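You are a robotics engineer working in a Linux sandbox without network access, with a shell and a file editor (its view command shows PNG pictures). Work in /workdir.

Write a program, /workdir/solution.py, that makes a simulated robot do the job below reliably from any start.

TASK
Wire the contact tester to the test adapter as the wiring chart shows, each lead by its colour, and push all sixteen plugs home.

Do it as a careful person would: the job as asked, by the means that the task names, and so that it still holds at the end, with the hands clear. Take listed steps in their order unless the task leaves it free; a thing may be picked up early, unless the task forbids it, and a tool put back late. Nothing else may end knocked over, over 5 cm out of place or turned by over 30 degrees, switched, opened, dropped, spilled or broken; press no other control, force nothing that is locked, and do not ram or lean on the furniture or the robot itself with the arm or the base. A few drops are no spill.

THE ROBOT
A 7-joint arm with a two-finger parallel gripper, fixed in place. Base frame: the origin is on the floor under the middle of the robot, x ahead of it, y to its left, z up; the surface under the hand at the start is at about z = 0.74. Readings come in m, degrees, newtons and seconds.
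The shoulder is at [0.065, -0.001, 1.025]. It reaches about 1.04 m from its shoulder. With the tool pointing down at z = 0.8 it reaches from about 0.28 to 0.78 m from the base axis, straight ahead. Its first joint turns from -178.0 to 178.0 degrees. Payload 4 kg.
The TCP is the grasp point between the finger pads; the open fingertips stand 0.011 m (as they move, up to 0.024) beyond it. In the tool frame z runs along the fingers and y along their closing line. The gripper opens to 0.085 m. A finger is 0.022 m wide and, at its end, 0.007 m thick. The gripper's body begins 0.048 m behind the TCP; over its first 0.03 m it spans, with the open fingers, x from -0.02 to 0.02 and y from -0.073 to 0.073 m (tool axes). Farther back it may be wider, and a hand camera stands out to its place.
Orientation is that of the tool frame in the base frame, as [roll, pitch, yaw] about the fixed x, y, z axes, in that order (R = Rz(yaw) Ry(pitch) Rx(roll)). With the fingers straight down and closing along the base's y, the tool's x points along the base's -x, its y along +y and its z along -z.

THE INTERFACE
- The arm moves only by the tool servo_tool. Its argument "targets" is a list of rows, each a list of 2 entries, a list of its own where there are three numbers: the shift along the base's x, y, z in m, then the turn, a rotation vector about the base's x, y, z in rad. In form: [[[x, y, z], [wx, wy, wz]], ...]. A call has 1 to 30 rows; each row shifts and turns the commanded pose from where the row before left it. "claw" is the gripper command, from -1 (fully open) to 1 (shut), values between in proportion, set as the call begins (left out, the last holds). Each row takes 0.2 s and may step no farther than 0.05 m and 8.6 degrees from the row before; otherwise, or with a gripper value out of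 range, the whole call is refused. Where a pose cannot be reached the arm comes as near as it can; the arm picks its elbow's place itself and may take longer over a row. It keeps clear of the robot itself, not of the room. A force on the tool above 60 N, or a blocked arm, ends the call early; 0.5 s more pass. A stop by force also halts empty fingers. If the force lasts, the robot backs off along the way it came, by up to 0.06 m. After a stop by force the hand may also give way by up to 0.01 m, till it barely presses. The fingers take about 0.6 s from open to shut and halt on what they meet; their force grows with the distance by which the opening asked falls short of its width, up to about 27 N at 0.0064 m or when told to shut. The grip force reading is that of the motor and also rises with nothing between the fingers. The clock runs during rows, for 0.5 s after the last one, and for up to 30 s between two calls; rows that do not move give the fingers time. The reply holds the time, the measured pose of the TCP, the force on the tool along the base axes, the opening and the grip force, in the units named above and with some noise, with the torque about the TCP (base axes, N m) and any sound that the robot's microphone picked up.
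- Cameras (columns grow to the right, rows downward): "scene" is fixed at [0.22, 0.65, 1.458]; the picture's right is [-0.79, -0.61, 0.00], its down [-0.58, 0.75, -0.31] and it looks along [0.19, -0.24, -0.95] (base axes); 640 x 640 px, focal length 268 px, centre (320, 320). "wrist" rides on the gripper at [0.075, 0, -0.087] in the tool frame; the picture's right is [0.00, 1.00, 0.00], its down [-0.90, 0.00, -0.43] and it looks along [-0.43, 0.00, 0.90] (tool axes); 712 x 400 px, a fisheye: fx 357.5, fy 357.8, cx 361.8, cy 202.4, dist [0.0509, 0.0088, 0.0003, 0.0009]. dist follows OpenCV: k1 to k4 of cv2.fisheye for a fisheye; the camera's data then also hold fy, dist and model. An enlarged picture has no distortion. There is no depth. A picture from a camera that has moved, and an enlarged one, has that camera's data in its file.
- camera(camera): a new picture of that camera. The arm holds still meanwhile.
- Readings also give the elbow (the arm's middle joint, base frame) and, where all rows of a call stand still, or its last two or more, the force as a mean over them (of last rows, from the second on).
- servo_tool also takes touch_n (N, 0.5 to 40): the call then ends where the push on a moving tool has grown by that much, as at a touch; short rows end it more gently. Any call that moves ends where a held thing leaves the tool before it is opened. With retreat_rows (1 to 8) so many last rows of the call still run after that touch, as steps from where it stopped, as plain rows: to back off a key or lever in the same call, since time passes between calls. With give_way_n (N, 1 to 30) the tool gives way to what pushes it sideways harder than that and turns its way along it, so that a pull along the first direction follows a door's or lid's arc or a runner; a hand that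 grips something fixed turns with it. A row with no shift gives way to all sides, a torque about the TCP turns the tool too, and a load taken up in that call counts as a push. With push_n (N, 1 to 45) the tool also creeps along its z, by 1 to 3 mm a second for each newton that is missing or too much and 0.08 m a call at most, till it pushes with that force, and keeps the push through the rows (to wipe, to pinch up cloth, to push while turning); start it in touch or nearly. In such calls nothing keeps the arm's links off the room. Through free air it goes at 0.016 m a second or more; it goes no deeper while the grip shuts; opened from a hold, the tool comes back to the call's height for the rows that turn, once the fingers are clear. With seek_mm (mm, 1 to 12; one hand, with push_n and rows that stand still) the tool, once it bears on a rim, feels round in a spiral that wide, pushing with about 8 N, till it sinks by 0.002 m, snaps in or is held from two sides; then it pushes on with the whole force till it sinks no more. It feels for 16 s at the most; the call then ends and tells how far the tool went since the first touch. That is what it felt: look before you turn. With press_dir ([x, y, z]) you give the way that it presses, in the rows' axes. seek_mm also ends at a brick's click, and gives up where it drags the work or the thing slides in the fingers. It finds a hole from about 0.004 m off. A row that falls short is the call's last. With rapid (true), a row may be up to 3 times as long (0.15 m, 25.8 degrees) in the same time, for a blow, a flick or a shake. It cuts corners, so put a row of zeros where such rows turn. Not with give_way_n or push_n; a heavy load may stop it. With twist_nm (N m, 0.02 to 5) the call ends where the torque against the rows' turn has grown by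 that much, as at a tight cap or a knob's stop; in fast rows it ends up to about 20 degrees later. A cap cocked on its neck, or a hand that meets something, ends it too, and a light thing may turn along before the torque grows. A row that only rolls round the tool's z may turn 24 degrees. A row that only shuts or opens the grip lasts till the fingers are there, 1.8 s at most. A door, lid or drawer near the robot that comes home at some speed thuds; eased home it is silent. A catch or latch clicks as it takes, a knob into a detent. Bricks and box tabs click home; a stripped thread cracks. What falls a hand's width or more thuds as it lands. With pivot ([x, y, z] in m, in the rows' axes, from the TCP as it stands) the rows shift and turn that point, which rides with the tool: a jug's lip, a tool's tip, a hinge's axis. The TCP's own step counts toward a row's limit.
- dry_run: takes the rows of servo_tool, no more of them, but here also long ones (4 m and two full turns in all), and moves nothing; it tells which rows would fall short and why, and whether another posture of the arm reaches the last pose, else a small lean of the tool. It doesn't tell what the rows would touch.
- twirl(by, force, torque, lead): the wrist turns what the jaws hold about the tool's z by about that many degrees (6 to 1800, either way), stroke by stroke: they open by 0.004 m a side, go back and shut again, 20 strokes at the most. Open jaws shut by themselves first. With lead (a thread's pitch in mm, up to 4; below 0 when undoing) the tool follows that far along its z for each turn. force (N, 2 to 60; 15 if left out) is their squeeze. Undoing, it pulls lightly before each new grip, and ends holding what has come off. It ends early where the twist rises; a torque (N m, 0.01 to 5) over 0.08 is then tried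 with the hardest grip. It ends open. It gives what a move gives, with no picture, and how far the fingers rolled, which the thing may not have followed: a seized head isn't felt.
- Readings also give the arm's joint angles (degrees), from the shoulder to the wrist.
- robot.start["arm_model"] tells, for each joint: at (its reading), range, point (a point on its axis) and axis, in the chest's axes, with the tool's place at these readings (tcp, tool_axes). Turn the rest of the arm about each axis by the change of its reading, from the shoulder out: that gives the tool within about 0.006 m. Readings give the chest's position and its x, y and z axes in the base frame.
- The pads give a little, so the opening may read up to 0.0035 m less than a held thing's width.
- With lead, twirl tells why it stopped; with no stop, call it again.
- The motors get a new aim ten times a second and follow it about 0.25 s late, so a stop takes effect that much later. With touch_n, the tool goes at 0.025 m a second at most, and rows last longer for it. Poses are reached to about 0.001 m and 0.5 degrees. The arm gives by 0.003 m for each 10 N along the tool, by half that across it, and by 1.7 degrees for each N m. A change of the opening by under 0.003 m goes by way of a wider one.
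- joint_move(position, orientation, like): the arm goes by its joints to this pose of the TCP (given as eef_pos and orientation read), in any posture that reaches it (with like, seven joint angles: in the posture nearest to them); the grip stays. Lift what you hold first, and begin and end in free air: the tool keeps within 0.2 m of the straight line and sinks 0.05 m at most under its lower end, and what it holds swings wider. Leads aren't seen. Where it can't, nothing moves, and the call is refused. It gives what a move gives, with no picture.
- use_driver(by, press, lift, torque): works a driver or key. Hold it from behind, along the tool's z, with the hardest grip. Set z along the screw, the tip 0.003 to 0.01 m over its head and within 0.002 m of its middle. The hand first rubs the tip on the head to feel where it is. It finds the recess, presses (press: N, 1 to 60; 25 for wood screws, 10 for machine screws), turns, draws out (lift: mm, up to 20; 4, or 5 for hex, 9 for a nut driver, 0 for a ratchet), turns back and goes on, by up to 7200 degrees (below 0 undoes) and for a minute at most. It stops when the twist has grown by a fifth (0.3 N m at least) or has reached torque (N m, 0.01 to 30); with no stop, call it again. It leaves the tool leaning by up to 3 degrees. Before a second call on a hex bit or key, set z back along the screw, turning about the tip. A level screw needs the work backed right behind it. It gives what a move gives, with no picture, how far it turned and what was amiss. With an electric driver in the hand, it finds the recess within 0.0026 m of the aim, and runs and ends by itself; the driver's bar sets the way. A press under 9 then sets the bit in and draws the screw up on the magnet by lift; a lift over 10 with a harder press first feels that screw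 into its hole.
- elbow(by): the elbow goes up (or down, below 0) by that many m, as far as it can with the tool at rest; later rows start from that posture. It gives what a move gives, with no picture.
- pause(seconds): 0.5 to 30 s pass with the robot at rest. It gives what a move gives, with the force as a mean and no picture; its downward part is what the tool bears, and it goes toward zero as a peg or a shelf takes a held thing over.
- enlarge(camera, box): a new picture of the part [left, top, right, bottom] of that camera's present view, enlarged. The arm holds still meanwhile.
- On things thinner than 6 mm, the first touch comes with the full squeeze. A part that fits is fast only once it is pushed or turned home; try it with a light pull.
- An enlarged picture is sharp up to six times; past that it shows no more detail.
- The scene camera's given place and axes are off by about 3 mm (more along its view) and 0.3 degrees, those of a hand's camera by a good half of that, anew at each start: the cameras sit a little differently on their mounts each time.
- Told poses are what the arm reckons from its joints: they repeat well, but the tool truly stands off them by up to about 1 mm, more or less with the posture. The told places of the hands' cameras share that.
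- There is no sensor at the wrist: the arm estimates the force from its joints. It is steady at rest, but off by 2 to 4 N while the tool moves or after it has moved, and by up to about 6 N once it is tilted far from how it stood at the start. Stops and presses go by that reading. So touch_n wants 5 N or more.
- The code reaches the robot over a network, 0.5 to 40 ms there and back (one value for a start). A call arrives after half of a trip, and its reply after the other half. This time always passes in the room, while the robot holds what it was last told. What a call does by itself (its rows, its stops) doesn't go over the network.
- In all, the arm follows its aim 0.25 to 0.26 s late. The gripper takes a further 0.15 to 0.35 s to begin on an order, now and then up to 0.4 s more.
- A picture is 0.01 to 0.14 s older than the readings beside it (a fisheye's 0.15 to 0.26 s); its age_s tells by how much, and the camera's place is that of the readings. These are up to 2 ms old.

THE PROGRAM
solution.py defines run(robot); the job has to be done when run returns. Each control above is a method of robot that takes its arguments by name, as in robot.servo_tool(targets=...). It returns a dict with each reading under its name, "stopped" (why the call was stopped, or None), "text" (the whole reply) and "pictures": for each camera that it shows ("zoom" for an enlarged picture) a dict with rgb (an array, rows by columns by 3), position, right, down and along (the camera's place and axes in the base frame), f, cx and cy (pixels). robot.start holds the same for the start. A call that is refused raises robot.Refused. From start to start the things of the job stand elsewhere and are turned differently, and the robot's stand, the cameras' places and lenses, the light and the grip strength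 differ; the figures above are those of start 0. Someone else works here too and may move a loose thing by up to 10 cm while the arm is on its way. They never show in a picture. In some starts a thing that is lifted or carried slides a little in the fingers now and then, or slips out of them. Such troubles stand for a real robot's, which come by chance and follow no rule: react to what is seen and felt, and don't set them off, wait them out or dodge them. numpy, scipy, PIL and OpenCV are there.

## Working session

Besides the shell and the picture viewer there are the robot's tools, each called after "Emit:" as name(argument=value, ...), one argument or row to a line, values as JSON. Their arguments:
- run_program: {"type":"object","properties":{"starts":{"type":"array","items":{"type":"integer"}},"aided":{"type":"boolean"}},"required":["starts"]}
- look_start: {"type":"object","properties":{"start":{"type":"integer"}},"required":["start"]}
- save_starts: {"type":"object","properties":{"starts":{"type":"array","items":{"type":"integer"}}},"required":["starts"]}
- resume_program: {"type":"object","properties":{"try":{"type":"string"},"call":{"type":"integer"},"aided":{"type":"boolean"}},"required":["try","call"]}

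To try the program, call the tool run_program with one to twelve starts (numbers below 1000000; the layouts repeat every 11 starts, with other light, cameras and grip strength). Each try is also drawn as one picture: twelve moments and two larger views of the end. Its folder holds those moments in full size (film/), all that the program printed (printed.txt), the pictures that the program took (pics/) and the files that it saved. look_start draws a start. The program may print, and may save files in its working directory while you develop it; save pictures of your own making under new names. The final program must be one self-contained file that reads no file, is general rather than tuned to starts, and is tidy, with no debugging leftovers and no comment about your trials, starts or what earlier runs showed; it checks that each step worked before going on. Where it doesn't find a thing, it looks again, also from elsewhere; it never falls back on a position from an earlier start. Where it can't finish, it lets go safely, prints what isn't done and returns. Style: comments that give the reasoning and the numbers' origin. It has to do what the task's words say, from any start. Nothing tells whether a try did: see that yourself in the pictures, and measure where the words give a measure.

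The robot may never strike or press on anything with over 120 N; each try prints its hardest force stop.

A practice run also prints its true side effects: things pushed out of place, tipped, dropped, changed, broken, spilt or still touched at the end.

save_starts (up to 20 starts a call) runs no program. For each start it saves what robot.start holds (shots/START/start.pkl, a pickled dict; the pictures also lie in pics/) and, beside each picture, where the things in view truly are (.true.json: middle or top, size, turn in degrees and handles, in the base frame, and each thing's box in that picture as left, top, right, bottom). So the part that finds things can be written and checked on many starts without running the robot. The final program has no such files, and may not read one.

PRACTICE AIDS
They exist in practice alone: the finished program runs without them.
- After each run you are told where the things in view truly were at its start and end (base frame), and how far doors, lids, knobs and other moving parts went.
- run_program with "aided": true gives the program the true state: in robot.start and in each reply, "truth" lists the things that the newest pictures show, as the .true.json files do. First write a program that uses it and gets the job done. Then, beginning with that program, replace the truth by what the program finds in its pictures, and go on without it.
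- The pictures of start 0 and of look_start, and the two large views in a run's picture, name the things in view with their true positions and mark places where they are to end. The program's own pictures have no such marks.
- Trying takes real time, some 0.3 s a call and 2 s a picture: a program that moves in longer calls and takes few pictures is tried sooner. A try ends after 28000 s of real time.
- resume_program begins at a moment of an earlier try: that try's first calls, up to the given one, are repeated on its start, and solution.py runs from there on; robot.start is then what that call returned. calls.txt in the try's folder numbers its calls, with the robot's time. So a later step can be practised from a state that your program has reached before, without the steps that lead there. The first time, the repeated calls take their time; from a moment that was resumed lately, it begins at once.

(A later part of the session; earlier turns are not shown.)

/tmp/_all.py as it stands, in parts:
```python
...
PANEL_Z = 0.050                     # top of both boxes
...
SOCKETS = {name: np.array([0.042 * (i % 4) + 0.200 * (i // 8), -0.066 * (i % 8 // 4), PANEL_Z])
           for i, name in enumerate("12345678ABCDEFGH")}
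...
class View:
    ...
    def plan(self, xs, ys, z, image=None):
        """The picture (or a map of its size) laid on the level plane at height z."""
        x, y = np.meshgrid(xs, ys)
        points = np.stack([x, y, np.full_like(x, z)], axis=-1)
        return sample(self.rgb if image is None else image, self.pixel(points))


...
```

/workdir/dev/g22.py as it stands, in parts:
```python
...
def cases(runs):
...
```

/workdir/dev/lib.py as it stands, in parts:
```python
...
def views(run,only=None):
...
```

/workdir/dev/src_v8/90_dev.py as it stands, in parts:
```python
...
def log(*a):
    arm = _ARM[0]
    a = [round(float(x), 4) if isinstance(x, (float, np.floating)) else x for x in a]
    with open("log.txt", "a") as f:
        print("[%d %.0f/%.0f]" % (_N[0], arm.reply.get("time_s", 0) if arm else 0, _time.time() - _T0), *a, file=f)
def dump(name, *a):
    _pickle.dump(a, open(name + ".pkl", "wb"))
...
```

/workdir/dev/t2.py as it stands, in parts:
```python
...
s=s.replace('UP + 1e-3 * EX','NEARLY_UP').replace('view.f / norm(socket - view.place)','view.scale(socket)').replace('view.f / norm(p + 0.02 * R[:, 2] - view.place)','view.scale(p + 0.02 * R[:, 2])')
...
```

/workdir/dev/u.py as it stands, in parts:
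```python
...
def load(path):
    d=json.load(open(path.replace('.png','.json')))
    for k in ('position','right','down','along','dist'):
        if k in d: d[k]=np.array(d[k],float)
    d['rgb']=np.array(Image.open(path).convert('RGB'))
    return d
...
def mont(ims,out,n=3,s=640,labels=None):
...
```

View /workdir/pics/a.png

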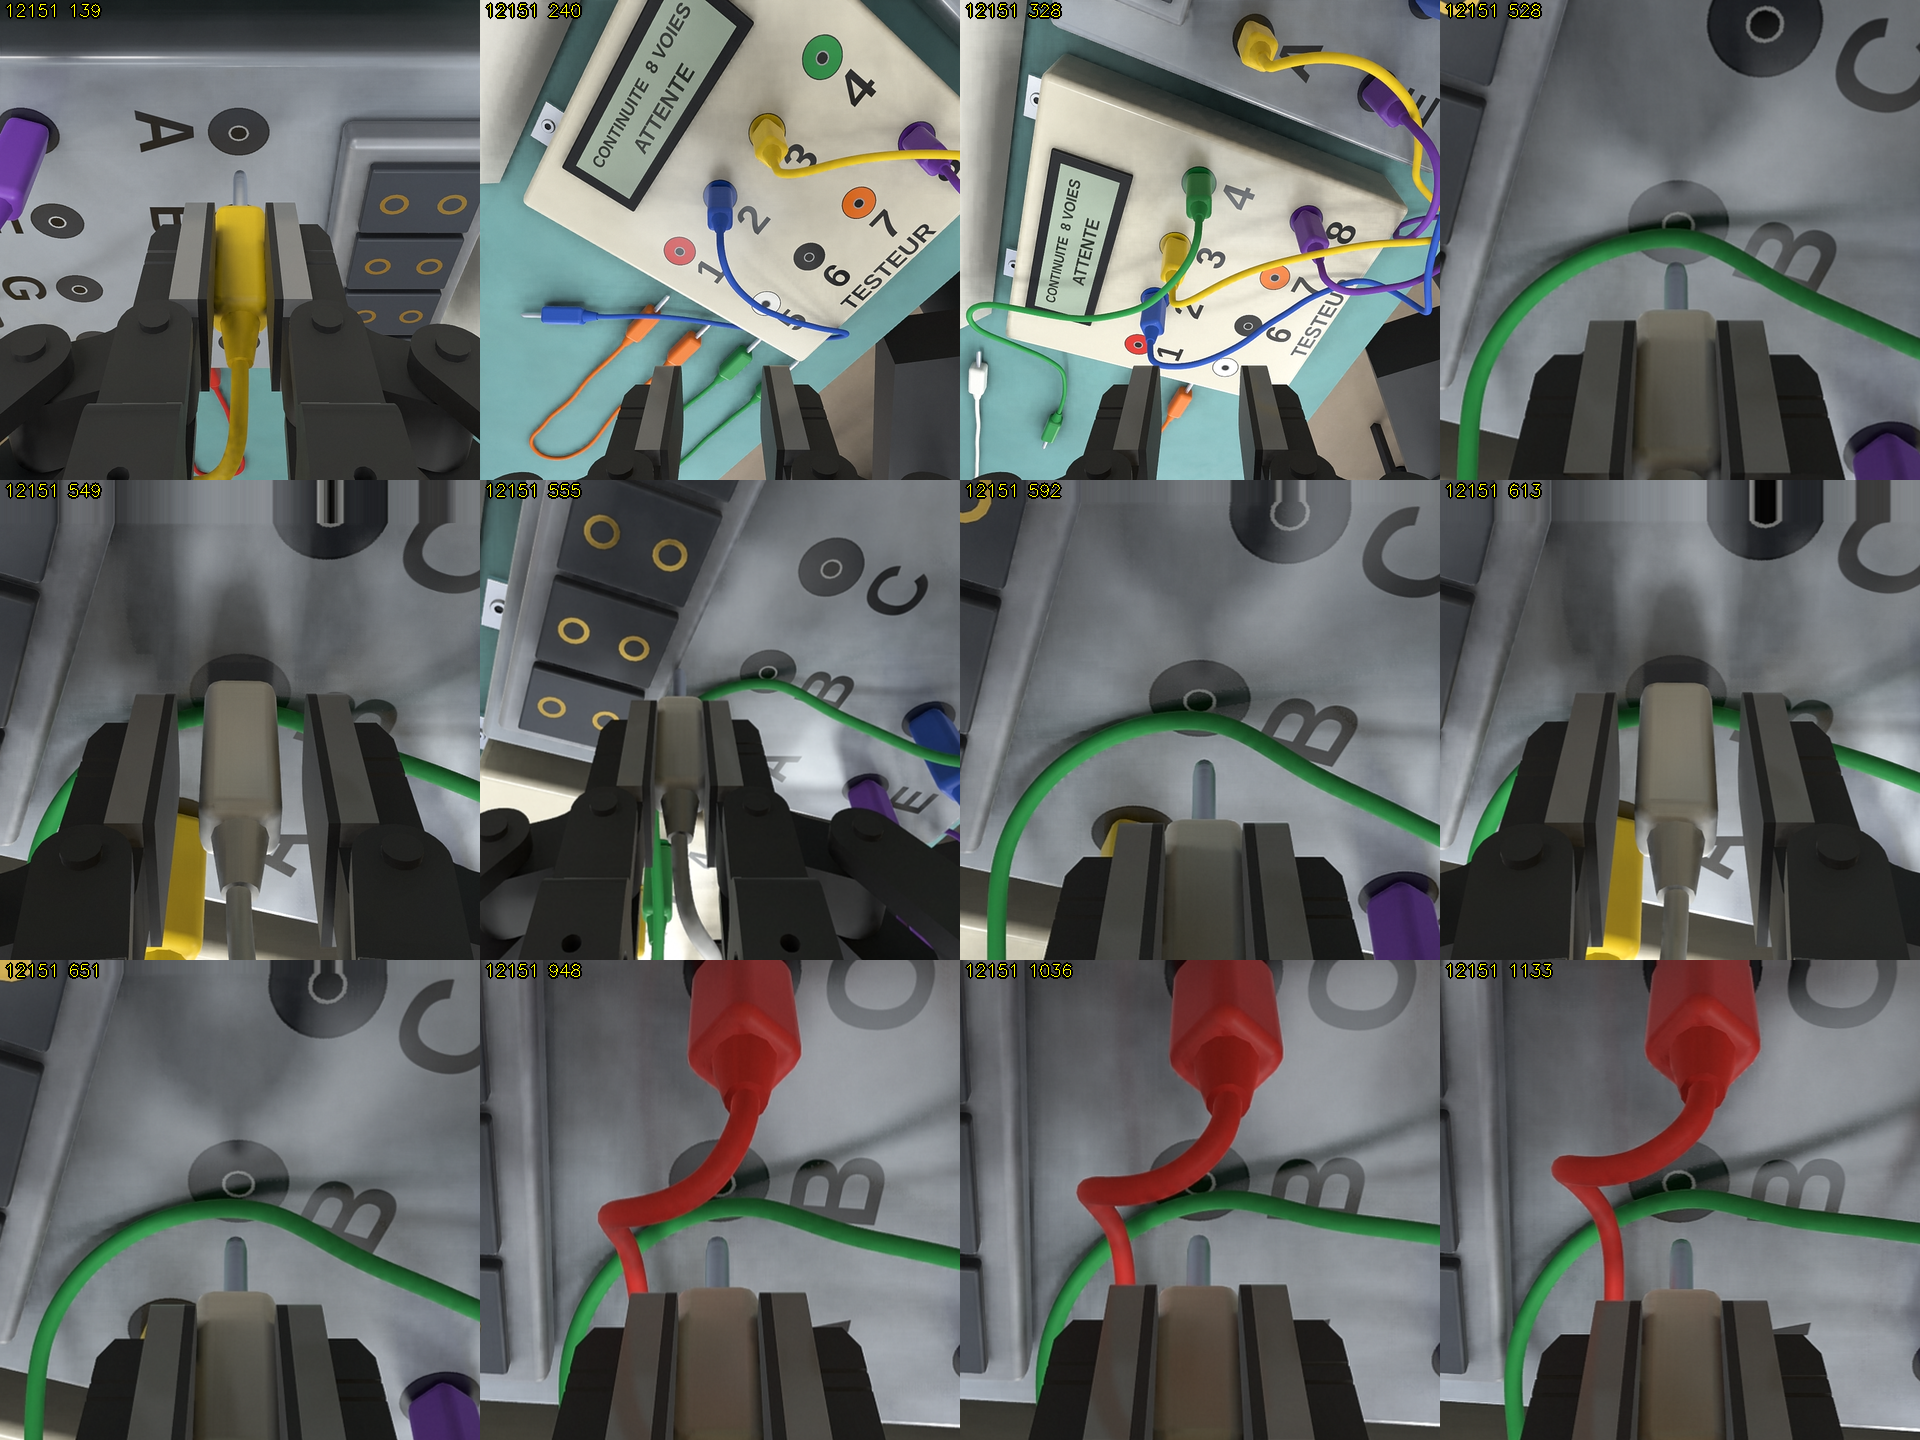

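```bash
cd /workdir/dev; cat e16.py; python3 - <<'E'
import glob,re,collections
c=collections.Counter(); cases=[]
for f in sorted(glob.glob('../runs/03[67]*/log.txt')):
    L=open(f).read().splitlines(); ring=None; raked=None
    for l in L:
        n=int(l[1:].split()[0]) if l.startswith('[') and l[1].isdigit() else 0
        if '  ring' in l: ring=n
        if '  rake' in l and raked is None: raked=ring
        if 'RESULT' in l:
            if raked: c[l.split()[4]]+=1; cases.append((l.split()[4],f.split('/')[2],raked))
            raked=None
print(c); 
import pickle; pickle.dump(cases,open('/tmp/cases.pkl','wb'))
with open('../runs/036_start133/views.pkl','rb') as f:
    for i in range(60): d=pickle.load(f)
print(str(d['truth'])[:900])
E
```

```text
def run(robot):
    job = Job(robot)
    job.prepare()
    for c in job.chart:
        if c not in ("purple", "yellow"): job.steps[c] = 99
    job.wire()
    job.stand_clear()
    print(job.worker.plugged)
Counter({'7': 19, 'B': 9, 'C': 6, 'G': 3, '4': 3, '5': 3, '2': 2, 'A': 1})
[{'name': 'red test lead', 'centre': [0.719, -0.014, 0.744], 'corners': [[0.764, -0.082, 0.742], [0.7, 0.081, 0.746], [0.665, 0.065, 0.746], [0.738, -0.095, 0.743]], 'top_z': 0.747}, {'name': 'red test plug', 'centre': [0.652, 0.09, 0.746], 'size': [0.013, 0.013, 0.06], 'yaw': -164.0, 'tilt': 90, 'foot_top_z': [0.74, 0.753]}, {'name': 'red test plug', 'centre': [0.689, 0.107, 0.746], 'size': [0.013, 0.013, 0.06], 'yaw': 132.0, 'tilt': 90, 'foot_top_z': [0.74, 0.753]}, {'name': 'blue test lead', 'centre': [0.44, 0.292, 0.855], 'corners': [[0.52, 0.215, 0.847], [0.424, 0.404, 0.83], [0.424, 0.404, 0.83], [0.509, 0.217, 0.852]], 'top_z': 0.866}, {'name': 'blue test plug', 'centre': [0.518, 0.215, 0.802], 'size': [0.013, 0.013, 0.06], 'yaw': -155.0,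 'tilt': 1, 'foot_top_z': [0.772, 0.832]}, {'name': 'blue test plug', 'centre': [0.424, 0.404, 0.802], 'size': [0.013, 0.013, 0.06], 'yaw': -9.0,
```

```bash
cd /workdir/dev; cat > t36.py <<'E'
from lib import *
cases=sorted(pickle.load(open('/tmp/cases.pkl','rb')))
ims=[];L=[]
for name,run,n in cases:
    v=views(run,{n})[n]; s=SOCKETS[name]; o=np.arange(-.025,.025,.00025)
    ims.append(v.plan(s[0]+o,s[1]-o,PANEL_Z+.0015)); L.append('%s %s %d'%(name,run[9:],n))
mont(ims,'../pics/a.png',10,190,L)
E
python3 t36.py
```

```text
(no output)
```

View /workdir/pics/a.png

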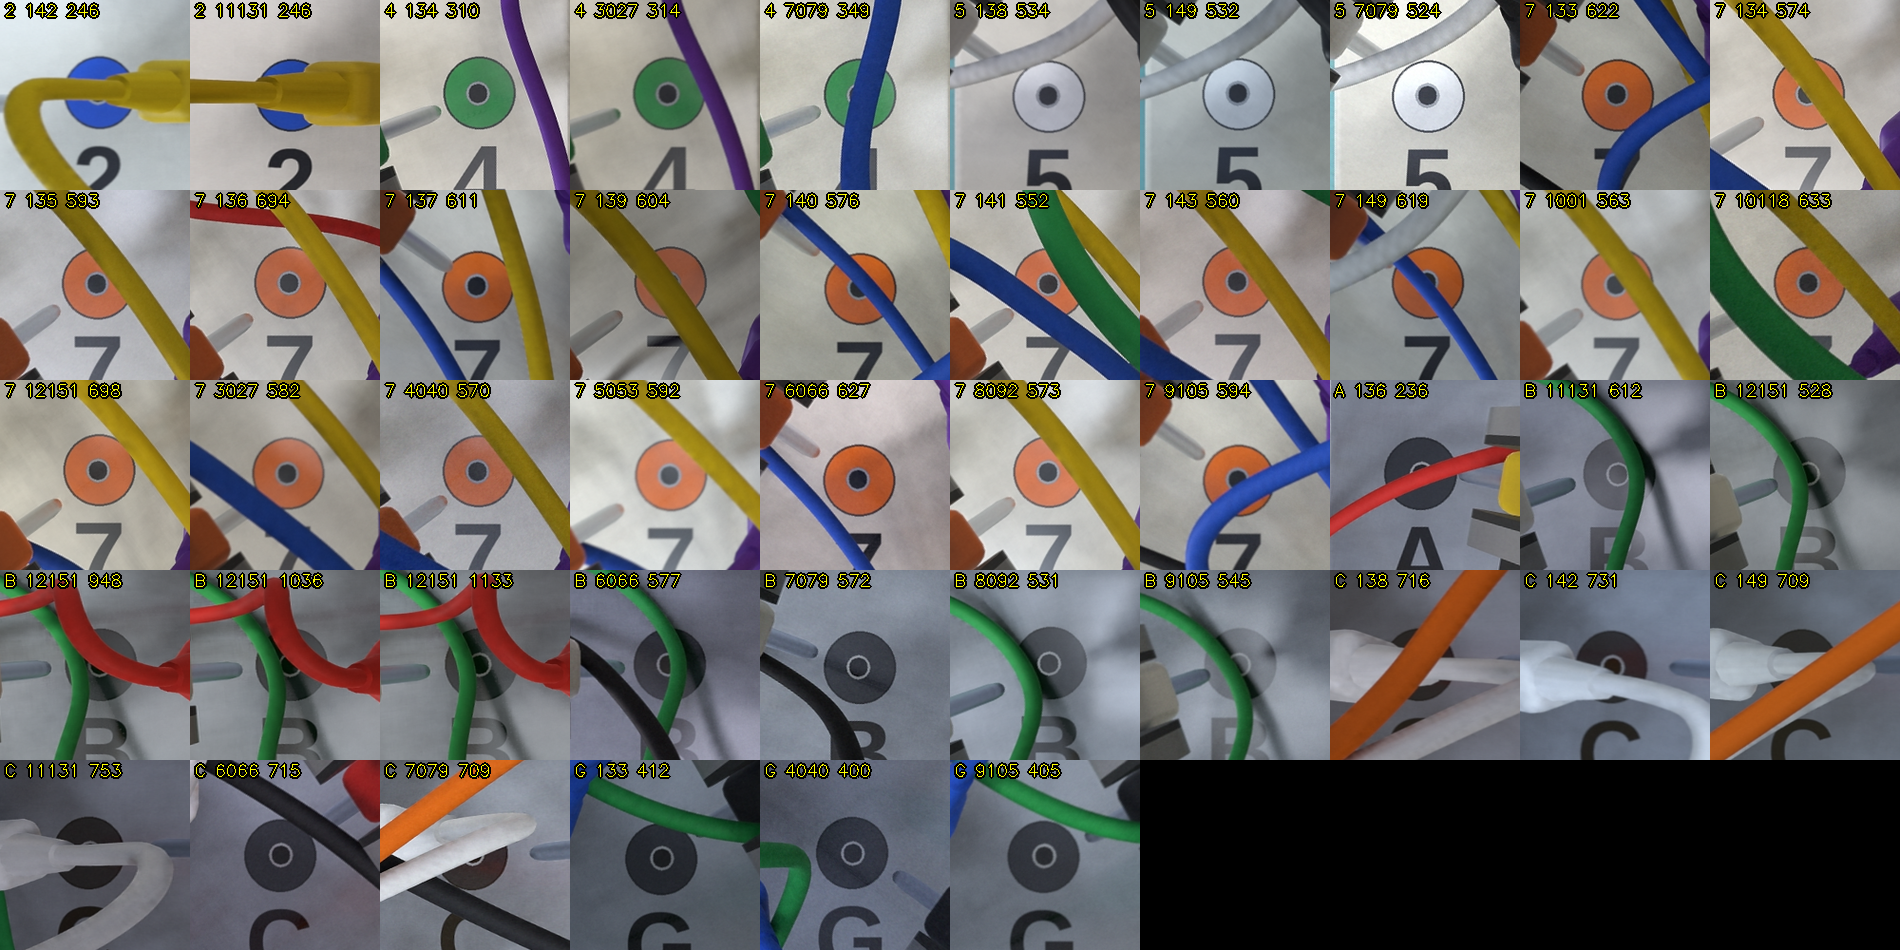

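```bash
cd /workdir/dev; for s in 11131 6066 8092 9105; do echo == $s; grep -B8 "RESULT white B" ../runs/037_start$s/log.txt | grep -E "push|seat|press|rake" | cut -c1-120; grep -E "inspect.*'B'" ../runs/037_start$s/log.txt | cut -c1-150;  grep -A3 "INSPECT B" ../runs/037_start$s/log.txt | grep -E "press|seat"| cut -c1-150; done; for s in 140 149; do grep -B8 "RESULT orange 7" ../runs/036_start$s/log.txt | grep -E "push|seat|press|rake" | cut -c1-120; done; python3 - <<'E'
import glob,re,collections,numpy as np
P=[];S=[];R=[];I=[]
for f in sorted(glob.glob('../runs/03[67]*/log.txt')):
    if '12151' in f: continue
    last={}
    for l in open(f):
        t=l.split()
        if '  push' in l: P.append(float(t[3]))
        if '  seat' in l: S.append([float(x) for x in t[3:7]])
        if '  press' in l: R.append(float(re.findall(r'\[([^\]]*)\]',l)[1].split()[2]))
        if '] inspect' in l: last.update(eval(l[l.index('{'):],{'inf':99}))
    I+=list(last.values())
print('push',np.percentile(P,[0,1,5,50,95,99,100])); S=np.array(S)
print('seat',sorted(collections.Counter(S[:,0]).items())); print(np.percentile(S[:,1],[0,1,5,50]),np.percentile(S[:,3],[0,1,5,10,50]))
print('press',sorted(R)); print('inspect',sorted(collections.Counter(I).items()))
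E
```

```text
== 11131
[618 1516/2017]   rake 0.02
[624 1523/2028]   push -18.7 [-3.1 -7.4 18. ] snap False 0.0128 22.6
[627 1525/2031]   seat 0.25 0.5345 0.5345 0.3954 [-0.8  0.1]
[630 1531/2037]   press [ 0.6  1.4 -0.9] [-0.7 -4.8 23.7]  False 0.009
[834 2007/2709] inspect {'A': 0.5, 'B': 0.0, 'C': 0.25, 'D': 0.0, 'E': 0.0, 'F': 0.25, 'G': 0.0, 'H': inf}
== 6066
[583 1467/1879]   rake 0.02
[589 1475/1894]   push -17.9 [-2.3 -5.9 18.7] snap False 0.0129 42.8
[592 1476/1900]   seat 1.0 0.7565 0.4476 0.5668 [0.3 0.2]
[595 1482/1909]   press [ 0.5  1.8 -0.4] [-1.1 -4.7 23.5]  False 0.0099
[793 1960/2521] inspect {'A': 0.0, 'B': inf, 'C': -0.25, 'D': -0.25, 'E': 0.25, 'F': 0.25, 'G': -0.25, 'H': inf}
[797 1966/2527] inspect {'B': 2.25, 'H': 0.25}
[802 1973/2550] inspect {'B': 2.25}
[808 1989/2614]   press [3.  3.9 0.6] [ 0.4 -4.9 23.4]  False 0.0105
== 8092
[537 1405/2079]   rake 0.02
[543 1413/2090]   push -18.3 [-1.7 -2.4  0.4] snap True 0.0127 30.8
[546 1415/2094]   seat 0.25 0.6593 0.6593 0.6321 [-0.2 -0.2]
[759 1925/2813] inspect {'A': 0.0, 'B': 0.5, 'C': 0.25, 'D': 0.5, 'E': 0.25, 'F': 0.25, 'G': -0.25, 'H': inf}
== 9105
[551 1373/1850]   rake 0.02
[557 1380/1861]   push -17.4 [-2.5 -5.9 22.3] snap False 0.0127 26.5
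[562 1387/1869]   press [ 0.1  1.9 -0.3] [-2.5 -5.3 25.1]  False 0.0088
[753 1840/2445] inspect {'A': -0.5, 'B': 0.75, 'C': 0.0, 'D': -0.5, 'E': 0.25, 'F': 0.0, 'G': 0.0, 'H': inf}
[757 1846/2451] inspect {'B': 0.5, 'H': -0.25}
[582 1436/1834]   rake 0.02
[588 1443/1849]   push -18.7 [-3.5 -4.5 22. ] snap False 0.0127 38.6
[591 1445/1855]   seat -0.25 0.7873 0.7873 0.5037 [-0.1 -0.2]
[594 1451/1863]   press [ 0.1  0.7 -0.3] [-2.1  2.   3.6]  True 0.01
[625 1542/1833]   rake 0.02
[631 1549/1849]   push -18.5 [-1.1 -6.1 21.6] snap False 0.0128 43.4
[634 1551/1856]   seat -0.25 0.7312 0.7312 0.6716 [ 0.6 -0.7]
push [-23.4   -21.328 -18.8   -18.4   -18.2   -18.068 -15.8  ]
seat [(np.float64(-0.5), 12), (np.float64(-0.25), 66), (np.float64(0.0), 209), (np.float64(0.25), 72), (np.float64(0.5), 7), (np.float64(1.0), 1), (np.float64(1.5), 3), (np.float64(1.75), 1), (np.float64(5.0), 1), (np.float64(5.5), 1), (np.float64(6.75), 2), (np.float64(8.0), 1), (np.float64(9.0), 1), (np.float64(10.0), 1), (np.float64(13.5), 1)]
[0.2715   0.352722 0.54341  0.778   ] [0.1057  0.23216 0.44185 0.56518 0.758  ]
press [-1.2, -1.2, -0.9, -0.9, -0.9, -0.9, -0.8, -0.8, -0.8, -0.8, -0.8, -0.8, -0.7, -0.7, -0.7, -0.7, -0.7, -0.7, -0.7, -0.7, -0.6, -0.6, -0.6, -0.6, -0.6, -0.5, -0.5, -0.5, -0.5, -0.5, -0.4, -0.4, -0.4, -0.4, -0.4, -0.3, -0.3, -0.3, -0.3, -0.2, -0.2, -0.2, -0.2, -0.2, -0.1, -0.1, -0.1, -0.1, -0.1, -0.1, 0.3, 0.4, 0.4, 0.6, 0.8, 0.9, 1.2, 1.2, 1.4, 1.6, 1.9, 2.1, 6.6, 11.7, 12.0, 17.5]
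inspect [(-1.0, 19), (-0.75, 8), (-0.5, 24), (-0.25, 48), (0.0, 71), (0.25, 81), (0.5, 77), (0.75, 13), (1.0, 8), (1.25, 1), (1.5, 1), (1.75, 1), (2.25, 1), (99, 15)]
```

```bash
cd /workdir; ls dev | head -100; cp -r src dev/src_v9; wc -l src/*
```

```text
aim.py
cl.py
e0.py
e1.py
e10.py
e11.py
e12.py
e13.py
e14.py
e15.py
e16.py
e2.py
e3.py
e4.py
e5.py
e6.py
e7.py
e8.py
e9.py
ed.py
ed30.py
ed31.py
ed32.py
ed33.py
ed34.py
ed35.py
ed36.py
ed37.py
ed38.py
ed39.py
ed40.py
ed41.py
ed42.py
ed43.py
ed44.py
ev.sh
fa.py
final.py
final_solution.py
frames.pkl
g1.py
g10.py
g11.py
g12.py
g13.py
g14.py
g15.py
g16.py
g17.py
g18.py
g19.py
g2.py
g20.py
g21.py
g22.py
g3.py
g4.py
g5.py
g6.py
g7.py
g8.py
g9.py
hp.py
hq.py
hs.py
lg.sh
lib.py
lib0.py
lint.py
m.py
mk.sh
modes.py
picks.py
rep.py
res.py
sh.py
show.sh
src_v1
src_v2
src_v3
src_v4
src_v5
src_v6
src_v7
src_v8
t.py
t10.py
t11.py
t12.py
t13.py
t2.py
t20.py
t21.py
t22.py
t23.py
t24.py
t25.py
t26.py
t27.py
t28.py
   160 src/10_base.py
    82 src/15_shapes.py
   268 src/20_arm.py
    97 src/25_see.py
   127 src/30_bench.py
    68 src/35_chart.py
   448 src/40_plugs.py
   754 src/50_work.py
   291 src/60_job.py
    43 src/90_dev.py
  2338 total
```

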